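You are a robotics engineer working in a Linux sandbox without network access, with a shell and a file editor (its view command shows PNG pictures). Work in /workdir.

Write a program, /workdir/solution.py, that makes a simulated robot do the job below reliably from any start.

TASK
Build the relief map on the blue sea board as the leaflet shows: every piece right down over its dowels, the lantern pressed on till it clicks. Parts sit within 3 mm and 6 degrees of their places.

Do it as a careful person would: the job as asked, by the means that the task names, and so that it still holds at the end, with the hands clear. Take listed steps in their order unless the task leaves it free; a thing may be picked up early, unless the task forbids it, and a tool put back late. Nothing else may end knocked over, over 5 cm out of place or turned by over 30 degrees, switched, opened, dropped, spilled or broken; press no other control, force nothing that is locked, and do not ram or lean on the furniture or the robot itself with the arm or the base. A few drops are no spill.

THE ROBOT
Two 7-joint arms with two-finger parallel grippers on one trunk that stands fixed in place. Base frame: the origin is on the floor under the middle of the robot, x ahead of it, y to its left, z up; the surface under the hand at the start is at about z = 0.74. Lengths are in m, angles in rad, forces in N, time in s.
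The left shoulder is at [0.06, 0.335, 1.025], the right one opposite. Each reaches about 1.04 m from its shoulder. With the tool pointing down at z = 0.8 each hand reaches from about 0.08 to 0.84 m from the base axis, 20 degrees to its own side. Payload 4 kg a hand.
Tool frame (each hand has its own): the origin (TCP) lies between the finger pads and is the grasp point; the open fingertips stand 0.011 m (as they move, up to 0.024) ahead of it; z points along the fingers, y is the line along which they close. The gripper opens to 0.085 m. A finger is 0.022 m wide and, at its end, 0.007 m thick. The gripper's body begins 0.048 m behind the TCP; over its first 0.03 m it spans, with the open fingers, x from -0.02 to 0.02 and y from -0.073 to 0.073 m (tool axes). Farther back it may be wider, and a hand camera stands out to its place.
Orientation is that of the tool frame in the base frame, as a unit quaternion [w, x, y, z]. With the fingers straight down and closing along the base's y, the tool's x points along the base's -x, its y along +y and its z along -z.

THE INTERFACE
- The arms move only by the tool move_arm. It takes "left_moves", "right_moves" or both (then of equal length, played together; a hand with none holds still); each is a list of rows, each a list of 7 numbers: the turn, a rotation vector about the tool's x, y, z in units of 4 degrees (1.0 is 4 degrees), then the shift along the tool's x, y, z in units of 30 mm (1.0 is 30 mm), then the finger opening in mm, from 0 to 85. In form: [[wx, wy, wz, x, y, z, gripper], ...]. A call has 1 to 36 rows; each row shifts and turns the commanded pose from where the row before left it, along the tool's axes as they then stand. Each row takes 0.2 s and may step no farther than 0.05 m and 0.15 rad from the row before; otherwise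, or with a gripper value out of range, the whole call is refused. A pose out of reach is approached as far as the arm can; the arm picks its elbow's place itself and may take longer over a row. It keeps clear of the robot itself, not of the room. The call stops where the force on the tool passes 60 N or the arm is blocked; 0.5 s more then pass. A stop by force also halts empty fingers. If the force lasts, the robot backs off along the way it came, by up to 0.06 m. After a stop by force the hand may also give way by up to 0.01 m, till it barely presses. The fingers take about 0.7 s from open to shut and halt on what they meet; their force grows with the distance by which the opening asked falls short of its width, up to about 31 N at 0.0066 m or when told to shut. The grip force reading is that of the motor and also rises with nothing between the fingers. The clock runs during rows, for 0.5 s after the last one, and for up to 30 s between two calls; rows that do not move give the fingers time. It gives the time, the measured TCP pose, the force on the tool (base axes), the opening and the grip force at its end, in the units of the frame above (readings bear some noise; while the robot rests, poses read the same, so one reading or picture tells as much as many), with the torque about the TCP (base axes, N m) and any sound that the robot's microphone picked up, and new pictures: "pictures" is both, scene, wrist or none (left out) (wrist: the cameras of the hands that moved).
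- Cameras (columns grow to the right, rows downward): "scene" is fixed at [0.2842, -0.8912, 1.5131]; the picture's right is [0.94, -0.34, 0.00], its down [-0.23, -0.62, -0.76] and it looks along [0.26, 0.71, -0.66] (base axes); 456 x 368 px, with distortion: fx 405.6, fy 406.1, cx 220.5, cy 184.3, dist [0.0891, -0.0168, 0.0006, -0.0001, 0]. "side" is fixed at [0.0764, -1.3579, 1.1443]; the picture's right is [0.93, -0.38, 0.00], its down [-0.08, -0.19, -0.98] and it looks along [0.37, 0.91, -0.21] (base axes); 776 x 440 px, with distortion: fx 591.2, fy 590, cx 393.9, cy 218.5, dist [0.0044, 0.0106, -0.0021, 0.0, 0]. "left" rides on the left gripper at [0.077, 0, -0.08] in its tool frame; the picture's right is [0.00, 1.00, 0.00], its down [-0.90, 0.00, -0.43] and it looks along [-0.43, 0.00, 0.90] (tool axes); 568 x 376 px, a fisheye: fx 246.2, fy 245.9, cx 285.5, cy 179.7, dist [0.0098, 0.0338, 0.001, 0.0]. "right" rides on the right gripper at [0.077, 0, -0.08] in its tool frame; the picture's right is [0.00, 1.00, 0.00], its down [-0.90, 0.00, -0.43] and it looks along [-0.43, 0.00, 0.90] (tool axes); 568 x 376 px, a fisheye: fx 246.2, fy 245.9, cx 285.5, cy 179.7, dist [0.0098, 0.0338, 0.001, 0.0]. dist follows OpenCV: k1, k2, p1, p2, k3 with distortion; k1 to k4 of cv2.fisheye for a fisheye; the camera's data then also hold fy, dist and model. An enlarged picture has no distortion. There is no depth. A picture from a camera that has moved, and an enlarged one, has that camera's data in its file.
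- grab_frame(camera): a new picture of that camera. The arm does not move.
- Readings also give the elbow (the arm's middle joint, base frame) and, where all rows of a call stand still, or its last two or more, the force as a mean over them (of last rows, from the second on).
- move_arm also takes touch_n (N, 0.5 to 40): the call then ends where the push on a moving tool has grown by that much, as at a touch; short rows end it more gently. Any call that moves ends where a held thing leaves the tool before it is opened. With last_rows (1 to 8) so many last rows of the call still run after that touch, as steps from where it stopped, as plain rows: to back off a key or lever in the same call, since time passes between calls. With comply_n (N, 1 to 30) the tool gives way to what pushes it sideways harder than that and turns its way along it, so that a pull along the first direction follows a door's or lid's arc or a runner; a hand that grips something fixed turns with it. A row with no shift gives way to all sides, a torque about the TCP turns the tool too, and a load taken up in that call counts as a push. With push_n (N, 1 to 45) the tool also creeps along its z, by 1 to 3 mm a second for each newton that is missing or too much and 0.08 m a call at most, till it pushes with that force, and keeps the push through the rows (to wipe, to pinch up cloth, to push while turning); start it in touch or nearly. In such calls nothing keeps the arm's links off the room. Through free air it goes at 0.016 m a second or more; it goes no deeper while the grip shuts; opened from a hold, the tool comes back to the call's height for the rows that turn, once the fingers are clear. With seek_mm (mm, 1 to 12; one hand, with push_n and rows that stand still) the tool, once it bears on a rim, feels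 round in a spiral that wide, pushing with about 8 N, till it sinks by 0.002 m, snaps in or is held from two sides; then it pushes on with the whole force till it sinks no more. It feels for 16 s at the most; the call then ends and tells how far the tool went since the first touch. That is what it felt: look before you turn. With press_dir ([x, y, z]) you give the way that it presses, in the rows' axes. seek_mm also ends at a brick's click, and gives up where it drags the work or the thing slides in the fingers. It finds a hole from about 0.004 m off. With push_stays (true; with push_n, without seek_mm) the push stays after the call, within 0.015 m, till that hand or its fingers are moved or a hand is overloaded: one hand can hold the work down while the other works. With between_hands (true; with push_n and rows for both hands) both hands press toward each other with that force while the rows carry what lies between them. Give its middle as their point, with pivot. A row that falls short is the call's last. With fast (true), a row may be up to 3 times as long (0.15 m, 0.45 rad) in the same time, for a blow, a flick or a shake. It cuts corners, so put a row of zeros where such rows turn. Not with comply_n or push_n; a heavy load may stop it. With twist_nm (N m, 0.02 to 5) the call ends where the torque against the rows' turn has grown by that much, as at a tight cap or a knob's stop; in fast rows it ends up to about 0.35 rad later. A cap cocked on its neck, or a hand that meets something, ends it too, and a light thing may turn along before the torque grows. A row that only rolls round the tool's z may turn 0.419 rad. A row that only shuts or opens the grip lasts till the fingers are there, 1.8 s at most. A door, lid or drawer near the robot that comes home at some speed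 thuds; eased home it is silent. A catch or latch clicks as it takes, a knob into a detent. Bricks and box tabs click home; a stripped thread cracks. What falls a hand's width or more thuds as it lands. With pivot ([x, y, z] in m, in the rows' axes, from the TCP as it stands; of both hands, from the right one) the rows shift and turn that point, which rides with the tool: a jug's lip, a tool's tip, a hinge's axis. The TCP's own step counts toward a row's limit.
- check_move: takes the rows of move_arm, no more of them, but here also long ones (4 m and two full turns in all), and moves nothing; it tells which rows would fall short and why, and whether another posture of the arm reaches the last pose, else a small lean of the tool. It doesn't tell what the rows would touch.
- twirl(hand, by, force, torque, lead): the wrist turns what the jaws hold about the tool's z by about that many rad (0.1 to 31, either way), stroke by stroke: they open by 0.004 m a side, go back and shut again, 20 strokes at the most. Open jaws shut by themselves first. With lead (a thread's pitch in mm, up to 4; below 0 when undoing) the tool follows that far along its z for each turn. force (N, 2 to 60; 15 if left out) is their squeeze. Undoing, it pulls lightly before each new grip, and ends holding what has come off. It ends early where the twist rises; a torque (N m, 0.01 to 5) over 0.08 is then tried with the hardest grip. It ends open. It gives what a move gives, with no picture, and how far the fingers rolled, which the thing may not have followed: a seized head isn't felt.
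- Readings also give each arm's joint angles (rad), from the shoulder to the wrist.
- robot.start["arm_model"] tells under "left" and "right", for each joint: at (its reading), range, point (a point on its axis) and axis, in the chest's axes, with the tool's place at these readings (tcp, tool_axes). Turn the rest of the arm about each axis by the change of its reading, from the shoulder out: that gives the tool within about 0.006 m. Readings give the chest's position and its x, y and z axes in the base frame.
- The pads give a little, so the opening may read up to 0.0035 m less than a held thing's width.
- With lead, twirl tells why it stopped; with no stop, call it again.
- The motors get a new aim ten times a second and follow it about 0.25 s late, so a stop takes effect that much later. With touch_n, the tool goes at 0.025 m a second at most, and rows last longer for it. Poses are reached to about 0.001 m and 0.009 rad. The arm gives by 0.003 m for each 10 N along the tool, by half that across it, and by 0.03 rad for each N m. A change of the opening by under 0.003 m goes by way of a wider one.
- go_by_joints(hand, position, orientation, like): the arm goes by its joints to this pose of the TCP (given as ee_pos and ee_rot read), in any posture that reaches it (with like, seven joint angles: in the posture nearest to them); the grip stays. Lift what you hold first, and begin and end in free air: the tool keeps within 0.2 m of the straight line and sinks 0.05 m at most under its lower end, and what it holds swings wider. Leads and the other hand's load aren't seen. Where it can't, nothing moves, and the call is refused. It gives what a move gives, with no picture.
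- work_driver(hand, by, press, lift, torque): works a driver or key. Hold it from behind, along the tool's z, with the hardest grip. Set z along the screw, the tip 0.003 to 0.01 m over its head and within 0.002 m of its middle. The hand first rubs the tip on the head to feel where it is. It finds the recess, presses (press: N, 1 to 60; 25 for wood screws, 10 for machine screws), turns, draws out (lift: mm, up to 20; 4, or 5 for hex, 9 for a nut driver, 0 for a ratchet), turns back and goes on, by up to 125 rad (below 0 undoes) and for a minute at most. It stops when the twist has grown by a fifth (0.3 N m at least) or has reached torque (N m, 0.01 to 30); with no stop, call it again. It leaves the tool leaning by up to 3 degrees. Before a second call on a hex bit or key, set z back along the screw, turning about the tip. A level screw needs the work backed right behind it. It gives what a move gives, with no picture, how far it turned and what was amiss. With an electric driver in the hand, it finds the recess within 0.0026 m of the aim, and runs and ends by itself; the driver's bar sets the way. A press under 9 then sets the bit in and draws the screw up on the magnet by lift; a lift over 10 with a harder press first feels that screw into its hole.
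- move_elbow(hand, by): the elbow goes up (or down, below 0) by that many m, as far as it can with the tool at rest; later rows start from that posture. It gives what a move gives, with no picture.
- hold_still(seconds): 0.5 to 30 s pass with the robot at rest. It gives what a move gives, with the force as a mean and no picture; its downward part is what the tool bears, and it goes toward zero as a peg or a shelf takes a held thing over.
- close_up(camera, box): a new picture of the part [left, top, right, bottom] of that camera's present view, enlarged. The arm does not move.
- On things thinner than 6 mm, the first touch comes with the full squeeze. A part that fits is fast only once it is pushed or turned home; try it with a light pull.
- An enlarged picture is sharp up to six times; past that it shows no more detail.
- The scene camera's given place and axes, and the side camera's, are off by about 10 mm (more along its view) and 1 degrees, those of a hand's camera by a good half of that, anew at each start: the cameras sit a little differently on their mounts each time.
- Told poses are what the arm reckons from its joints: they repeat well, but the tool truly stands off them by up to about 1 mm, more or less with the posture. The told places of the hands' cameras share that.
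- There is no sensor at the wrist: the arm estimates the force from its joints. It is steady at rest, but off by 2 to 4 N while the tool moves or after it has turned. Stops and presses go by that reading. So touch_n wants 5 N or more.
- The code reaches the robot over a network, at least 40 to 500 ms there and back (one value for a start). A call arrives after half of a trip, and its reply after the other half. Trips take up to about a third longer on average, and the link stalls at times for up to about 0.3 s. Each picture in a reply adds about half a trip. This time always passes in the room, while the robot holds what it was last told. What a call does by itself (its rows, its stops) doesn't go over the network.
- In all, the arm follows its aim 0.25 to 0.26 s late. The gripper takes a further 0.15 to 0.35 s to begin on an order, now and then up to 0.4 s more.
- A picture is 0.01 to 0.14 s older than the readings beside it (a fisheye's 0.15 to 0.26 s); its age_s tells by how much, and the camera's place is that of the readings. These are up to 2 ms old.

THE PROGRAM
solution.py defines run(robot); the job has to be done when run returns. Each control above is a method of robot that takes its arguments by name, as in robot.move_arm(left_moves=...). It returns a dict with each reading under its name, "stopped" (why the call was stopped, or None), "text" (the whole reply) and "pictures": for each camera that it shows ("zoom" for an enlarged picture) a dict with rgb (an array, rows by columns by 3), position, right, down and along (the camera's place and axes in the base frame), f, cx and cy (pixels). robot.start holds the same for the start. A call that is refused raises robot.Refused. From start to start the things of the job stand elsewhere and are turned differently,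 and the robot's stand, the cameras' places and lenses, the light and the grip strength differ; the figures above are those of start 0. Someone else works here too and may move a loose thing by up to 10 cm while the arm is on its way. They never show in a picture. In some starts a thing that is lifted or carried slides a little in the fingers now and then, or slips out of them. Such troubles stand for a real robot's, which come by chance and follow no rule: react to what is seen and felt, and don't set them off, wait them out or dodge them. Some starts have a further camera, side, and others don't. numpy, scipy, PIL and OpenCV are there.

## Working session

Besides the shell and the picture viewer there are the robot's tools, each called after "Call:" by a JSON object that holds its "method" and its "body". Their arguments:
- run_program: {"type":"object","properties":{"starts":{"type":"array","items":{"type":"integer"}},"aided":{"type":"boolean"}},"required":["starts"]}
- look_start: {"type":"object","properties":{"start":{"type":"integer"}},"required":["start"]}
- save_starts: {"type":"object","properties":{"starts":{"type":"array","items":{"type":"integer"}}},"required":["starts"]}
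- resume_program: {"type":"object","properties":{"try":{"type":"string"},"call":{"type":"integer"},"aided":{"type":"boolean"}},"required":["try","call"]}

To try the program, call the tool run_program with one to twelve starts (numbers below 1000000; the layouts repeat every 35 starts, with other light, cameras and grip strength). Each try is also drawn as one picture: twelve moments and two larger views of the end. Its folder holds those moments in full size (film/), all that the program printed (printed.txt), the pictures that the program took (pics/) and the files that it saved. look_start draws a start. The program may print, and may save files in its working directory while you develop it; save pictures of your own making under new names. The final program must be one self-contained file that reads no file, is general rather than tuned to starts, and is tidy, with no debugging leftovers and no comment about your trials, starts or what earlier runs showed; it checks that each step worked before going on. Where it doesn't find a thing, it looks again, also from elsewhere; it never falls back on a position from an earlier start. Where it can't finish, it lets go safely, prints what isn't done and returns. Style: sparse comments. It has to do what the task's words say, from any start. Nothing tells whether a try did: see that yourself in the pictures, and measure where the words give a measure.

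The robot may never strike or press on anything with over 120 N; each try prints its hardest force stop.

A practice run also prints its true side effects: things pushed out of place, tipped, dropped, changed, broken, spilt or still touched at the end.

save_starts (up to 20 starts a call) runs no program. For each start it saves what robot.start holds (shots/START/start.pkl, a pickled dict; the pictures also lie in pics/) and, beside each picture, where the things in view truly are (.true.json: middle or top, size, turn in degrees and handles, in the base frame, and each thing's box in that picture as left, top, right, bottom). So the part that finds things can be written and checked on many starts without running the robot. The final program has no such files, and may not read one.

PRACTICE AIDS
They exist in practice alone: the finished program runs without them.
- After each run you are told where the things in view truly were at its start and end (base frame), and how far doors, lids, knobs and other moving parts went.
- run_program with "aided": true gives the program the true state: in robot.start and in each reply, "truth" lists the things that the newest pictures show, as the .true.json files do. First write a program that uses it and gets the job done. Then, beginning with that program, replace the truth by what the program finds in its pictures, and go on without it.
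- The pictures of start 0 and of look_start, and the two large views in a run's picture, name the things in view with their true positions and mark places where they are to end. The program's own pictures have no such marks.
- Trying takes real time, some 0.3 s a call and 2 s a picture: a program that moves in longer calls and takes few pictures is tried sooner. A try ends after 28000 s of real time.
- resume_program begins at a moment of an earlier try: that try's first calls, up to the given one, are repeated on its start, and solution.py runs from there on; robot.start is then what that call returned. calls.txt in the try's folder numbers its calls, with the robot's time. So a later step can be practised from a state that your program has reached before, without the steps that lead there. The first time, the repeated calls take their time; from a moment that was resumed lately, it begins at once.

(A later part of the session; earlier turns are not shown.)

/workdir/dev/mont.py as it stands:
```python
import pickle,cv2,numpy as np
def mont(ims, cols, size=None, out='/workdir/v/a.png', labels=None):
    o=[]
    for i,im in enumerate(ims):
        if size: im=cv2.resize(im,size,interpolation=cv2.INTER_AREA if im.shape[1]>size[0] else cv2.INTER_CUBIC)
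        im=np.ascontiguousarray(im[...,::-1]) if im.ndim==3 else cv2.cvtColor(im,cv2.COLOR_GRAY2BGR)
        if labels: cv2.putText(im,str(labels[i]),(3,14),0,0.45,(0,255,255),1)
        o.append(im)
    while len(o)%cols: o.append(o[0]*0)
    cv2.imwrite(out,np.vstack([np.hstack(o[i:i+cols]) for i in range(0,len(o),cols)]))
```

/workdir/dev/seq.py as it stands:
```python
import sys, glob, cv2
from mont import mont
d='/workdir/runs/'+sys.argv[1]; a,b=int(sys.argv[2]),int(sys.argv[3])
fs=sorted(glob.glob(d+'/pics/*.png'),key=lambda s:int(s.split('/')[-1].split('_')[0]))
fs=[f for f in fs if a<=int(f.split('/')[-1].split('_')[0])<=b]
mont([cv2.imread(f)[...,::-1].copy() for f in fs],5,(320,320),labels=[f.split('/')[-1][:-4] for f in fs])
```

```bash
cd /workdir; grep -n -i "click" solution.py; head -c 3000 runs/028_start210017/calls.txt
```

```text
605:    def heard_click(self):
607:        return "snap" in sounds or "click" in sounds
1931:        height, clicked = tips[:, 2].max() + 5 * MM, False
1944:            clicked |= arm.heard_click
1945:            if clicked and kind is LANTERN or (arm.pose @ arm.held)[2, 3] - goal[2, 3] < min(0.65 * tips[:, 2].min(), 5.5 * MM):
1952:            if not clicked:
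1954:                clicked = arm.heard_click
1957:        return clicked or kind is not LANTERN
2064:            clicked = self.insert(pick.arm, spot, put)
2066:            if not (self.shows_in_place(view, part, spot) and clicked):
1 3.0 s go_by_joints
2 7.4 s go_by_joints
3 11.9 s move_arm
4 12.0 s close_up
5 16.0 s move_arm
6 16.1 s close_up
7 20.9 s move_arm
8 21.0 s close_up
9 24.4 s move_arm
10 24.5 s close_up
11 26.5 s move_arm
12 29.3 s move_arm
13 30.7 s move_arm
14 33.5 s move_arm
15 35.2 s move_arm
16 37.0 s move_arm
17 40.3 s move_arm
18 40.3 s grab_frame
19 45.6 s move_arm
20 45.7 s close_up
21 46.3 s close_up
22 49.4 s move_arm
23 49.4 s close_up
24 52.5 s move_arm
25 52.6 s close_up
26 53.0 s close_up
27 57.7 s move_arm
28 62.2 s move_arm
29 62.3 s close_up
30 66.3 s move_arm
31 66.3 s close_up
32 71.2 s move_arm
33 71.2 s close_up
34 74.6 s move_arm
35 74.7 s close_up
36 78.8 s move_arm
37 78.8 s close_up
38 79.8 s close_up
39 80.0 s close_up
40 80.4 s close_up
41 83.5 s move_arm
42 83.5 s close_up
43 86.6 s move_arm
44 86.6 s close_up
45 90.8 s move_arm
46 90.8 s close_up
47 94.2 s move_arm
48 96.1 s move_arm
49 102.5 s move_arm
50 102.6 s close_up
51 108.0 s move_arm
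52 109.4 s move_arm
53 111.3 s move_arm
54 111.4 s close_up
55 116.4 s move_arm
56 119.8 s move_arm
57 119.8 s close_up
58 123.3 s move_arm
59 125.3 s move_arm
60 132.6 s move_arm
61 132.6 s close_up
62 140.6 s move_arm
63 142.4 s move_arm
64 143.7 s move_arm
65 145.7 s move_arm
66 145.8 s close_up
67 153.2 s move_arm
68 161.4 s move_arm
69 161.5 s close_up
70 164.8 s move_arm
71 166.7 s move_arm
72 173.2 s move_arm
73 173.3 s close_up
74 179.8 s move_arm
75 180.9 s move_arm
76 181.0 s close_up
77 186.6 s move_arm
78 188.2 s move_arm
79 189.5 s move_arm
80 192.5 s move_arm
81 192.6 s close_up
82 195.6 s move_arm
83 195.7 s close_up
84 197.4 s move_arm
85 197.4 s close_up
86 201.8 s move_arm
87 206.9 s move_arm
88 206.9 s close_up
89 220.8 s move_arm
90 225.8 s move_arm
91 225.9 s close_up
92 229.1 s move_arm
93 231.0 s move_arm
94 234.3 s move_arm
95 234.4 s close_up
96 236.6 s move_arm
97 238.3 s move_arm
98 240.3 s move_arm
99 241.7 s move_arm
100 243.4 s move_arm
101 243.5 s close_up
102 248.3 s move_arm
103 248.4 s close_up
104 251.2 s move_arm
105 251.3 s close_up
106 255.6 s move_arm
107 260.7 s move_arm
108 260.8 s close_up
109 272.0 s move_arm
110 275.9 s move_arm
111 276.0 s close_up
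112 279.4 s move_arm
113 281.3 s move_arm
114 285.7 s move_arm
115 285.8 s close_up
116 290.0 s move_arm
117 291.4 s move_arm
118 293.3 s move_arm
119 293.4 s close_up
120 297.5 s move_arm
121 297.6 s close_up
122 301.0 s move_arm
123 302.9 s move_arm
124 308.0 s move_arm
125 308.0 s close_up
126 313.6 s move_arm
127 314.9 s move_arm
128 316.9 s move_arm
129 316.9 s close_up
130 323.4 s move_arm
131 326.9 s move_arm
132 327.0 s close_up
133 330.4 s move_arm
134 332.5 s move_arm
135 337.1 s move_arm
136 337.2 s close_up
137 343.7 s move_arm
138 345.2 s move_arm
139 347.2 s move_arm
140 347.2 s close_up
141 353.2 s move_arm
142 359.2 s move_arm
143 359.3 s close_up
144 362.8 s move_arm
145 364.6 s move_arm
146 371.9 s move_arm
147 371.9 s close_up
148 379.8 s move_arm
149 380.8 s move_arm
150 382.6 s move_ar
```

```bash
cd /workdir/runs; grep -h "Trying again" 028_start*/printed.txt | sort | uniq -c; grep -c "slipped" 028_start*/printed.txt; for d in 028_start*; do cmp $d/solution.py ../solution.py; done; sed -n 1920,1960p ../solution.py; sed -n 2040,2149p ../solution.py
```

```text
      1 Trying again: the boat slipped out.
      1 Trying again: the grip missed the lighthouse.
      1 Trying again: the grip missed the long hill.
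      1 Trying again: the grip missed the tower.
      3 Trying again: the lantern slipped out.
      3 Trying again: the long beach slipped out.
      1 Trying again: the long grass slipped out.
      3 Trying again: the long hill slipped out.
      1 Trying again: the short hill slipped out.
      1 Trying again: the tower is not where it was.
      1 Trying again: the tree is not where it was.
028_start210004/printed.txt:1
028_start210005/printed.txt:2
028_start210008/printed.txt:0
028_start210012/printed.txt:1
028_start210014/printed.txt:3
028_start210015/printed.txt:0
028_start210017/printed.txt:2
028_start210020/printed.txt:0
028_start210022/printed.txt:3
028_start210026/printed.txt:0
028_start210033/printed.txt:0
028_start210034/printed.txt:0
                starts = under.pose, board.pose @ inv(bench.board) @ under.pose
                matches = [fit([view], under.kind.body, start, IN_VIEW, CLOSE, bench.things(under)) for start in starts]
                match = max(matches, key=lambda match: match.share)
                if match.share > 0.6:
                    goal[:2, 3] = apply(match.pose @ inv(under.pose), foot)[0, :2]
        return facing_like(kind, goal, load[1])

    def insert(self, arm, spot, put):
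        """Lowers the load over its dowels and lets go."""
        part, kind = arm.load, arm.load.kind
        tips = pegs(kind, spot)
        height, clicked = tips[:, 2].max() + 5 * MM, False
        self.travel(arm, shifted(facing_like(kind, put.pose, put.tool @ arm.held), height * UP) @ inv(arm.held))
        for attempt, aside in enumerate([0 * UP] * 2 + list(1.3 * MM * circle(np.arange(5) * 0.8 * np.pi))):
            part.pose = arm.pose @ arm.held
            goal = self.gauge(arm, spot)
            off = inv(goal) @ arm.pose @ arm.held
            if attempt:
                height = apply(off, tips * [1, 1, 0])[:, 2].max() + 0.5 * MM
            seat = shifted(goal, aside) @ inv(arm.held)
            top = shifted(seat, height * UP)
            way = arm.between(arm.pose, top, 2 * MM) + [top] + arm.between(top, shifted(seat, -1 * MM * UP), 2.2 * MM)
            arm.play(way + way[-1:], touch_n=8)
            self.check_load(arm)
            clicked |= arm.heard_click
            if clicked and kind is LANTERN or (arm.pose @ arm.held)[2, 3] - goal[2, 3] < min(0.65 * tips[:, 2].min(), 5.5 * MM):
                break
            arm.go(shifted(arm.pose, 3 * MM * UP))
            self.check_load(arm)
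        else:
            raise Setback(f"the {kind.name} does not go down")
        for force in (15, 30) if kind is LANTERN else ():
            if not clicked:
                arm.play([arm.pose] * 10, push_n=force, press_dir=downward(arm))
                clicked = arm.heard_click
        part.pose, part.fallen = goal, False
        self.release(arm, put.opening)
        return clicked or kind is not LANTERN

    def shows_in_place(self, view, part, spot):
        """Whether the view shows the part seated in its place; None if it shows too little of it."""
        raise Setback(f"there is no way to take the {part.kind.name}")

    def step(self, index):
        """Brings a part to this place of the leaflet's list, or nearer to it."""
        bench, (kind, spot) = self.bench, LEAFLET_ORDER[index]
        for part in bench.parts:
            if part.lost and (part.kind is kind or part.pose is not None and not self.failures):
                part.fallen |= self.failures > 1
                self.seek(part, self.failures % 3 * 18 * DEG)
        loose = [p for p in bench.parts if p.kind is kind and not p.placed and not p.lost]
        if not loose:
            raise Setback(f"the {kind.name} is not to be seen")
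        goal = bench.board @ spot
        loose = [p for p in loose if p.fallen][:1] or loose
        part = loose[0]
        if not sits(kind, part.pose, goal, (1.2 if kind is LANTERN else 2.5) * MM):
            upright = [p for p in loose if tilt_of(p.pose) < 3 * DEG]
            plan = self.best_plan(upright, goal, max(pegs(kind, spot)[:, 2].max() + 5 * MM, 0.03))
            if not plan:
                return self.free(part)
            part, pick, put = plan
            self.take(part, pick)
            if put.pose is not goal:
                return self.put_down(pick.arm, put)
            clicked = self.insert(pick.arm, spot, put)
            view = pick.arm.look(np.r_[apply(part.pose, kind.body.skin), around(part.middle, 0.06)])
            if not (self.shows_in_place(view, part, spot) and clicked):
                part.lost = part.fallen = True
                raise Setback(f"the {kind.name} needs a closer look")
        part.pose, part.placed, part.fallen = facing_like(kind, goal, part.pose), True, False
        self.done[index] = part

    def free_hands(self):
        """Sets down whatever is held: by plan, or else by feel on the clearest spot."""
        for arm, attempt in itertools.product(self.arms, range(3)):
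            with contextlib.suppress(Setback):
                if arm.load and attempt:
                    self.untangle(arm)
                if arm.load:
                    self.lay_down(arm)
        for arm in self.arms:
            if arm.load:
                part, over = arm.load, frame((0.45, 0.36 * arm.side, arm.rest[2, 3]), arm.rest[:3, :3])
                spots = free_spots(self.bench, self.bench.clutter(part), part.kind.body.radius * circle(np.arange(12)), [0])
                over[:2, 3] = min((spot[:2, 3] for spot in spots), key=lambda spot: norm(spot - over[:2, 3]), default=over[:2, 3])
                arm.go(over)
                arm.go(shifted(over, (self.bench.table - over[2, 3]) * UP), step=5 * MM, touch_n=6)
                part.pose, part.lost, part.fallen = arm.pose @ arm.held, True, True
                self.release(arm, arm.width + 14 * MM)

    def fill(self, index):
        self.failures = 0
        for _ in range(ATTEMPTS):
            try:
                self.step(index)
            except Setback as trouble:
                print(f"Trying again: {trouble}.")
                self.failures += 1
                self.free_hands()
                if "board" in str(trouble) or "slipped" in str(trouble) or self.failures % 3 == 0:
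                    self.check_board()
            if index in self.done:
                return
        raise Setback(f"the {LEAFLET_ORDER[index][0].name} could not be put in its place")

    def review(self):
        """Looks over the map from several sides, and takes what doesn't show in its place off the list."""
        doubts, views = dict(self.done), []
        for slant in (10, 30, 30):
            if doubts:
                views.append(self.look_at(self.bench.board[:3, 3] + 0.03 * UP, 0.26, size=0.14, slant=slant * DEG, unlike=views)[1])
                doubts = {i: part for i, part in doubts.items() if not self.shows_in_place(views[-1], part, LEAFLET_ORDER[i][1])}
        for index, part in doubts.items():
            part.placed, part.lost, part.fallen = False, True, True
            del self.done[index]

    def build(self):
        self.find_board()
        for last in (False, False, True):
            try:
                self.survey()
                break
            except Setback:
                if last:
                    raise
                self.check_board()
        for reviewed in (False, True):
            for index in range(len(LEAFLET_ORDER)):
                if index not in self.done:
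                    self.fill(index)
            if not reviewed:
                self.review()

    def withdraw(self):
        """Lets go of whatever is held and takes both hands clear."""
        self.free_hands()
        for arm in self.arms:
            self.park(arm)


def run(robot):
    job = Job(robot)
    try:
        job.build()
    except (Setback, robot.Refused) as trouble:
        print(f"Stopping: {trouble}.")
    if job.bench:
        job.withdraw()
    missing = [kind.name for index, (kind, _) in enumerate(LEAFLET_ORDER) if index not in job.done]
    print("Not done: " + ", ".join(missing) if missing else "The relief map is built.")
```

```bash
cd /workdir/dev; python seq.py 028_start210017 56 121
```

```text
(no output)
```

View /workdir/v/a.png

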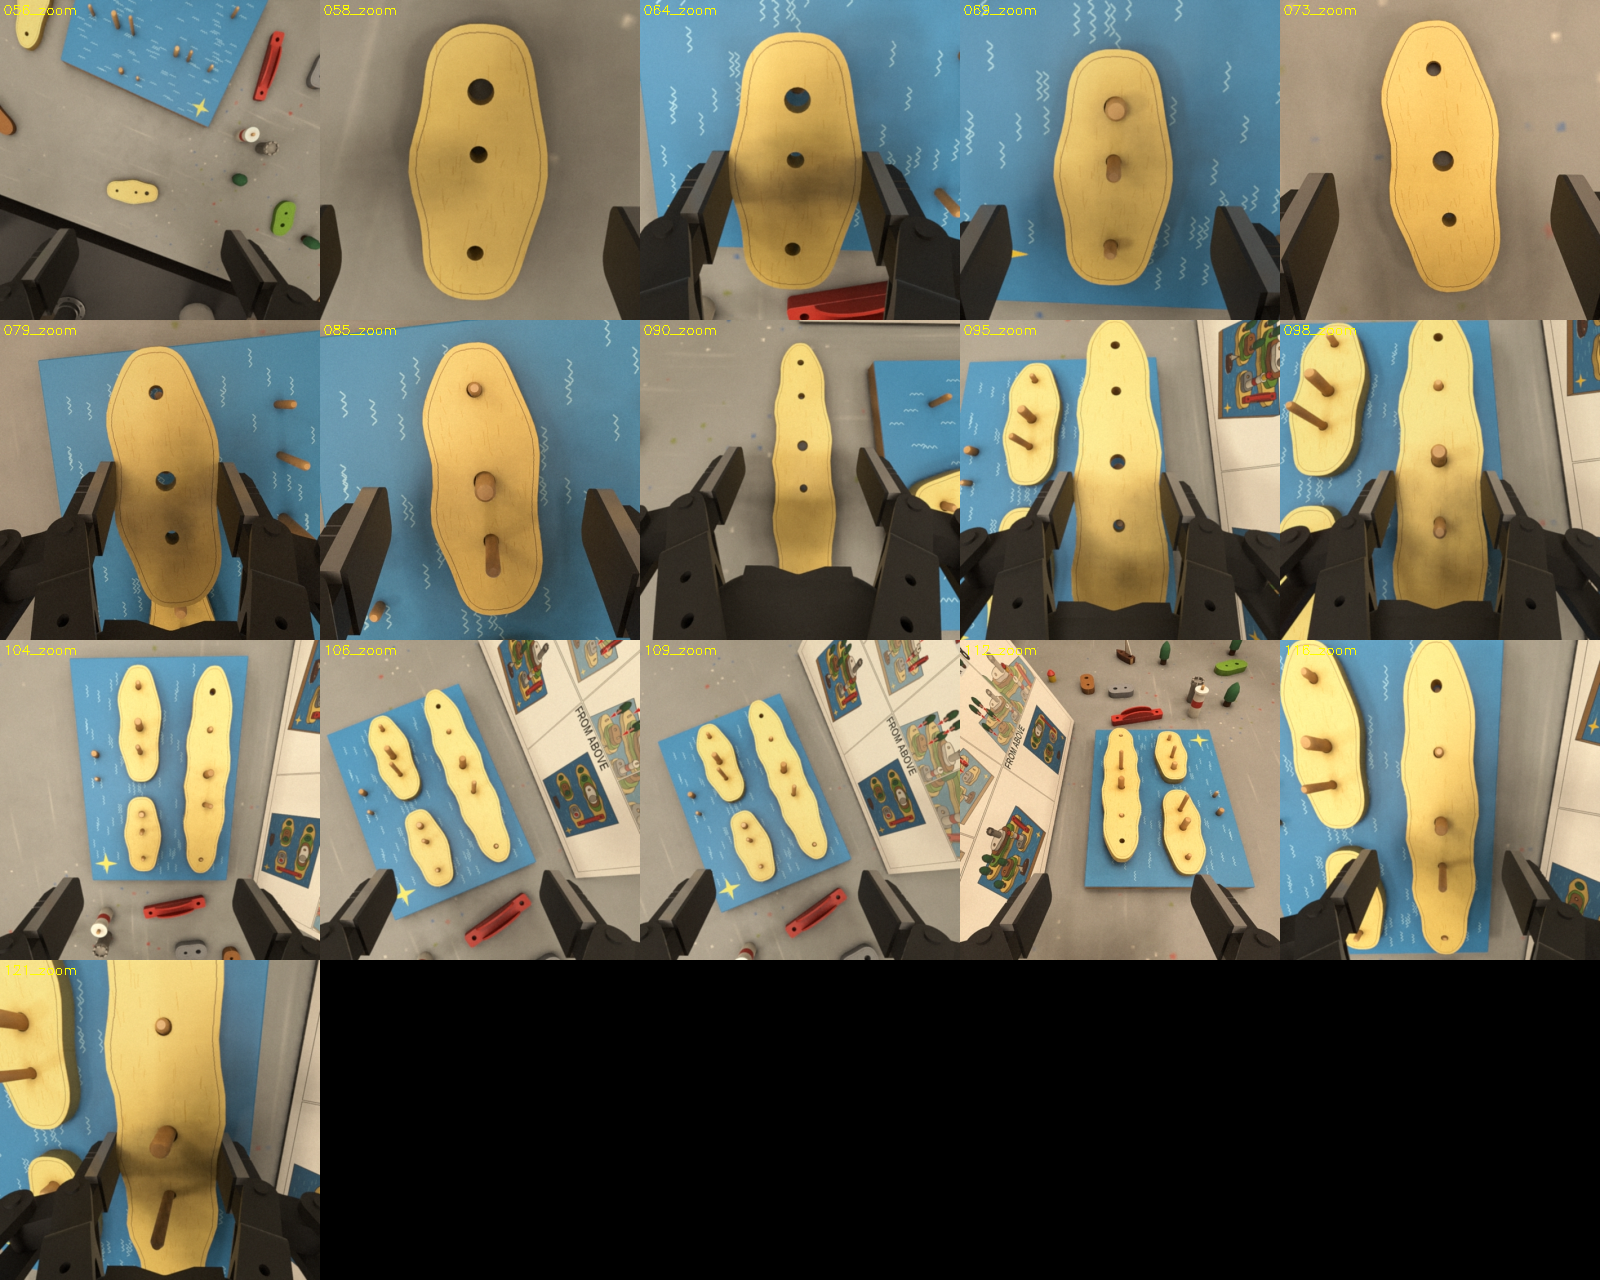

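```bash
cd /workdir/dev; python seq.py 028_start210017 116 165; cp ../v/a.png ../v/b17.png; python seq.py 028_start210004 315 400; cp ../v/a.png ../v/b04.png; python seq.py 028_start210022 370 500; cp ../v/a.png ../v/b22.png
```

```text
(no output)
```

View /workdir/v/b17.png

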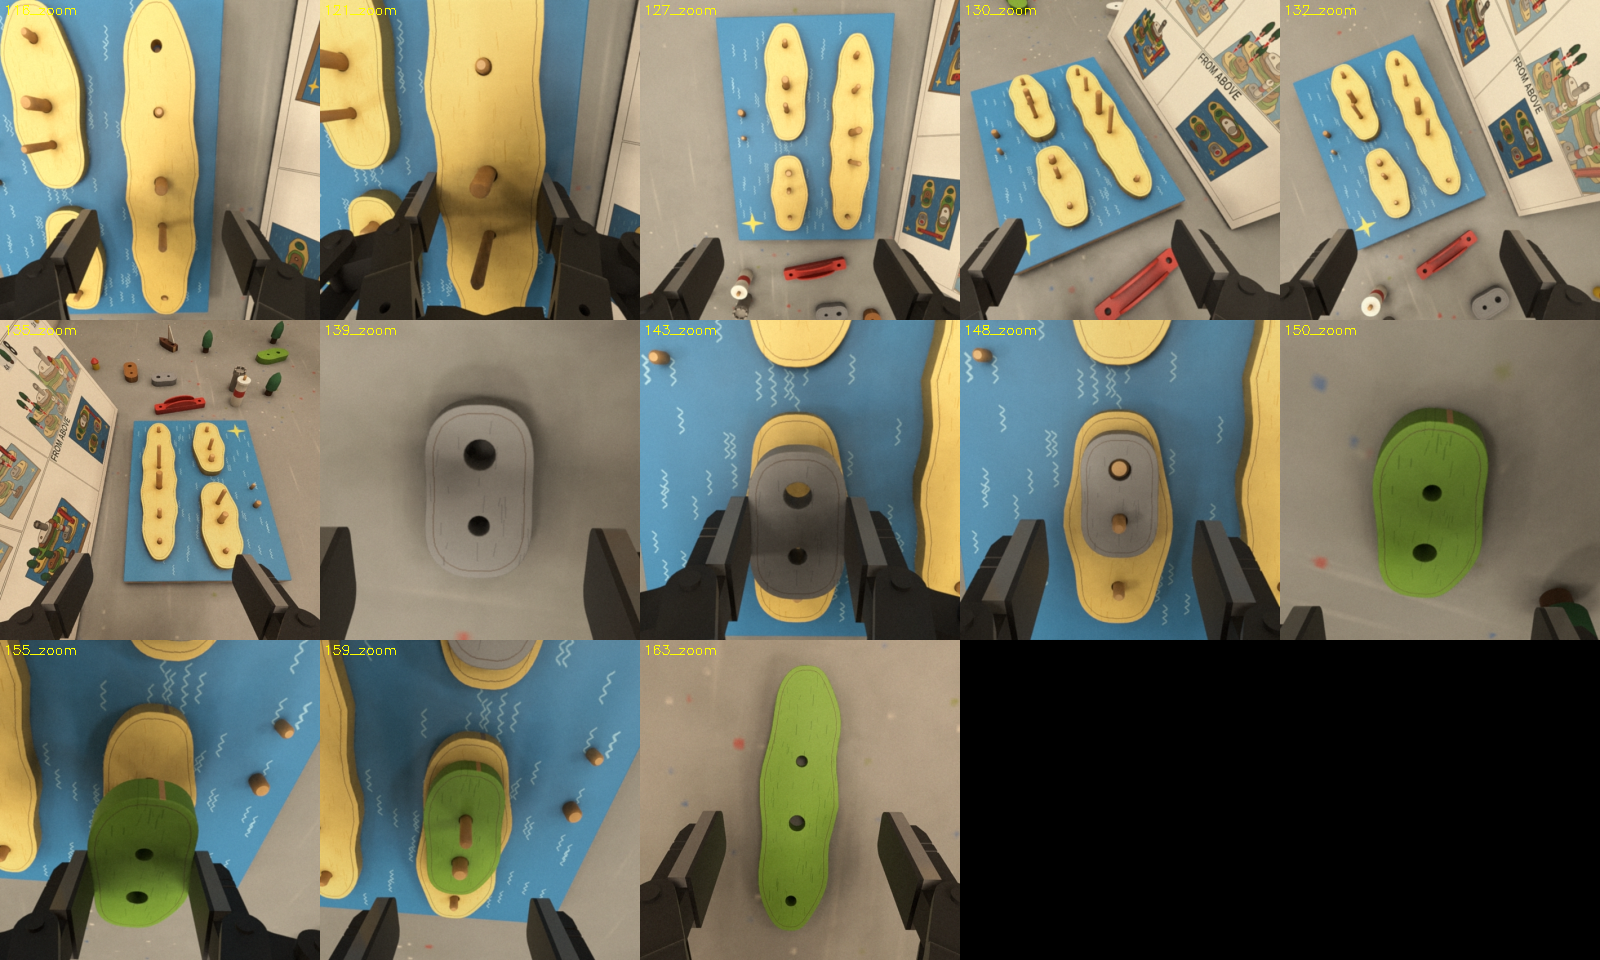

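View /workdir/v/b04.png

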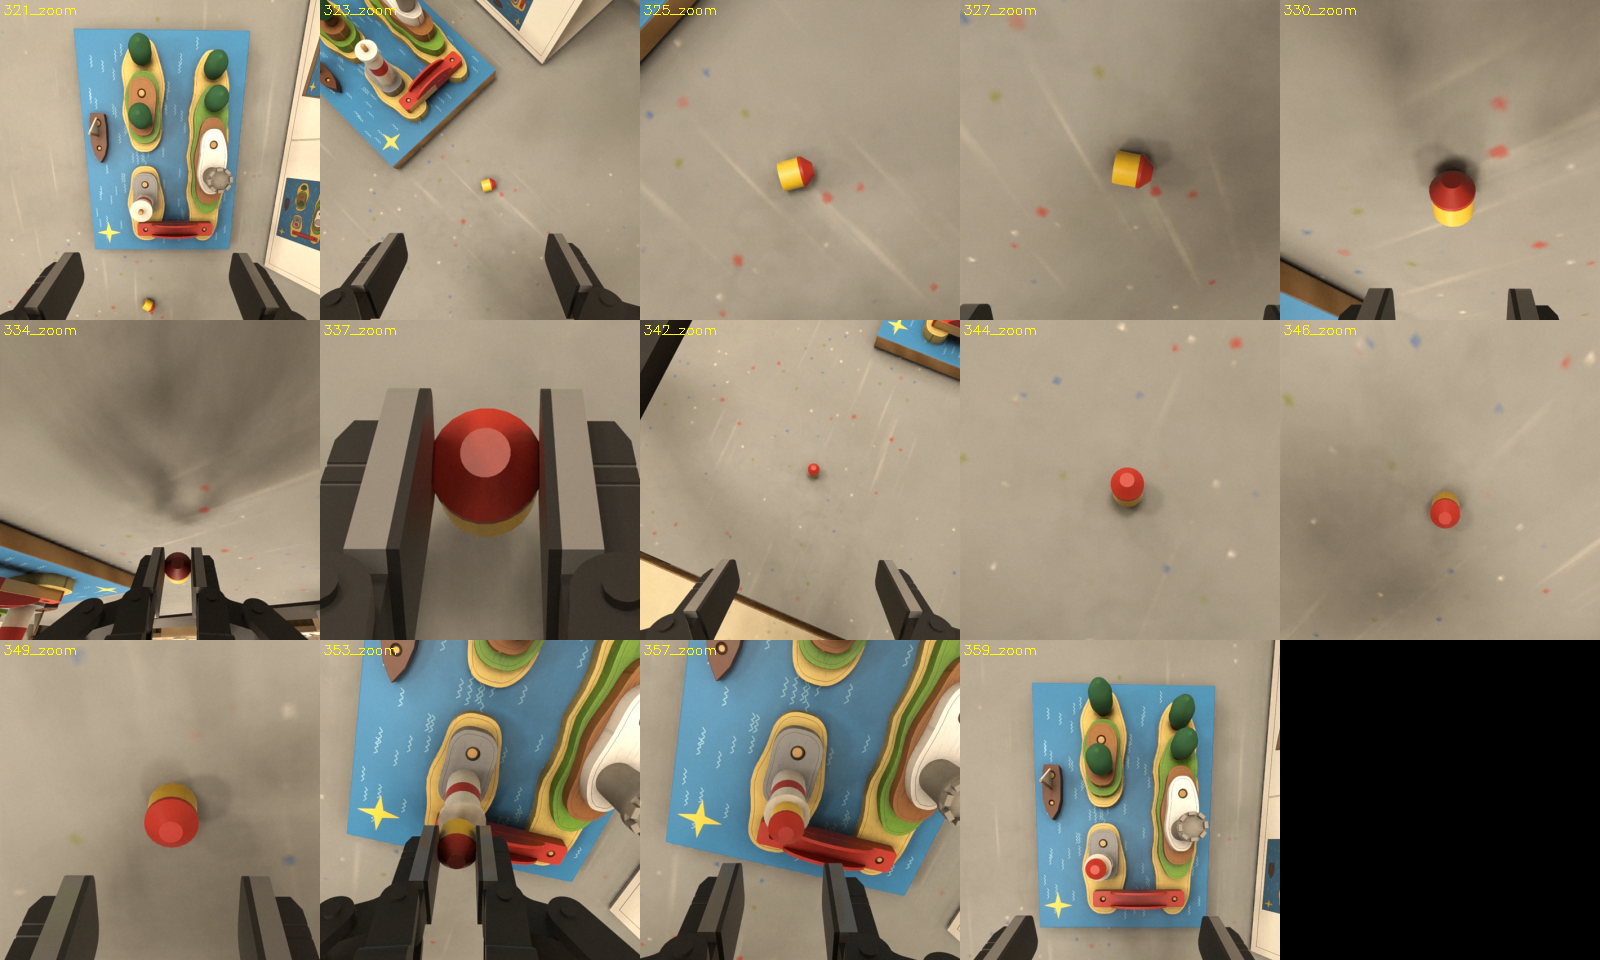

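View /workdir/v/b22.png

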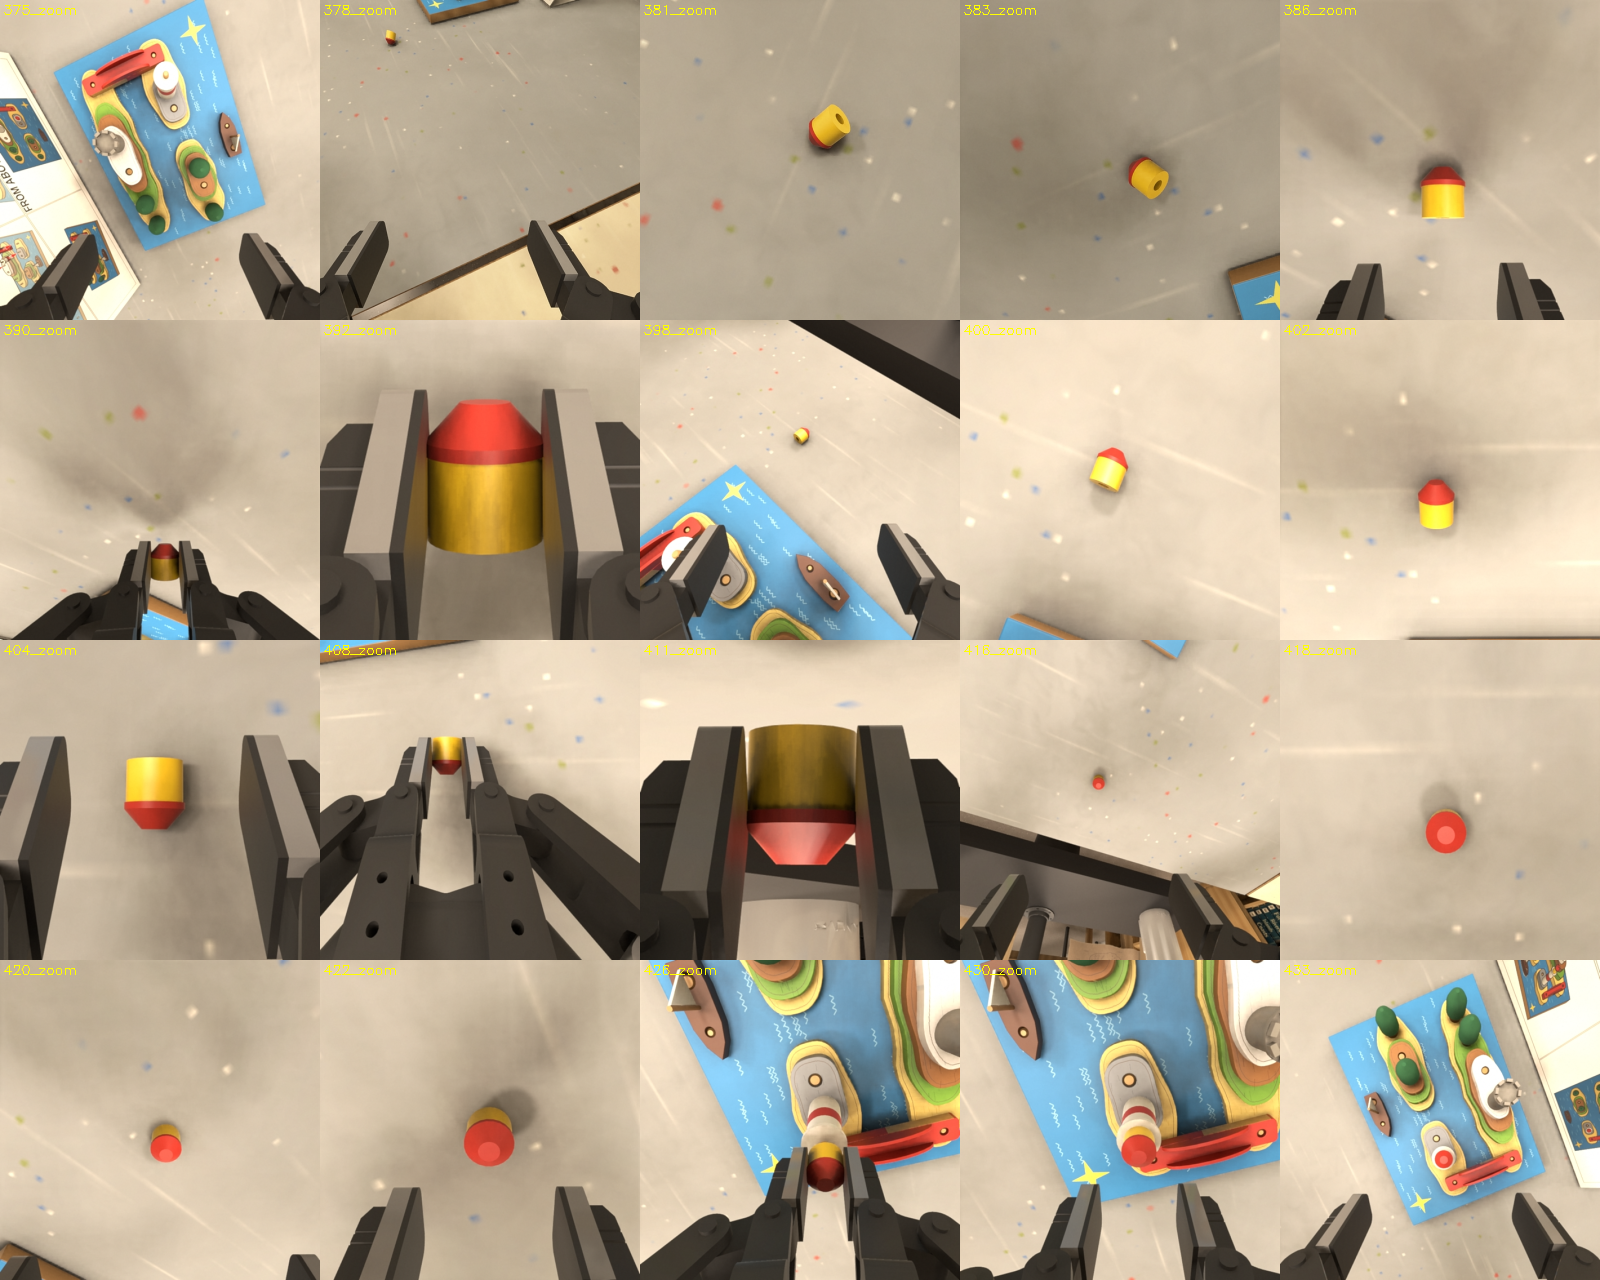

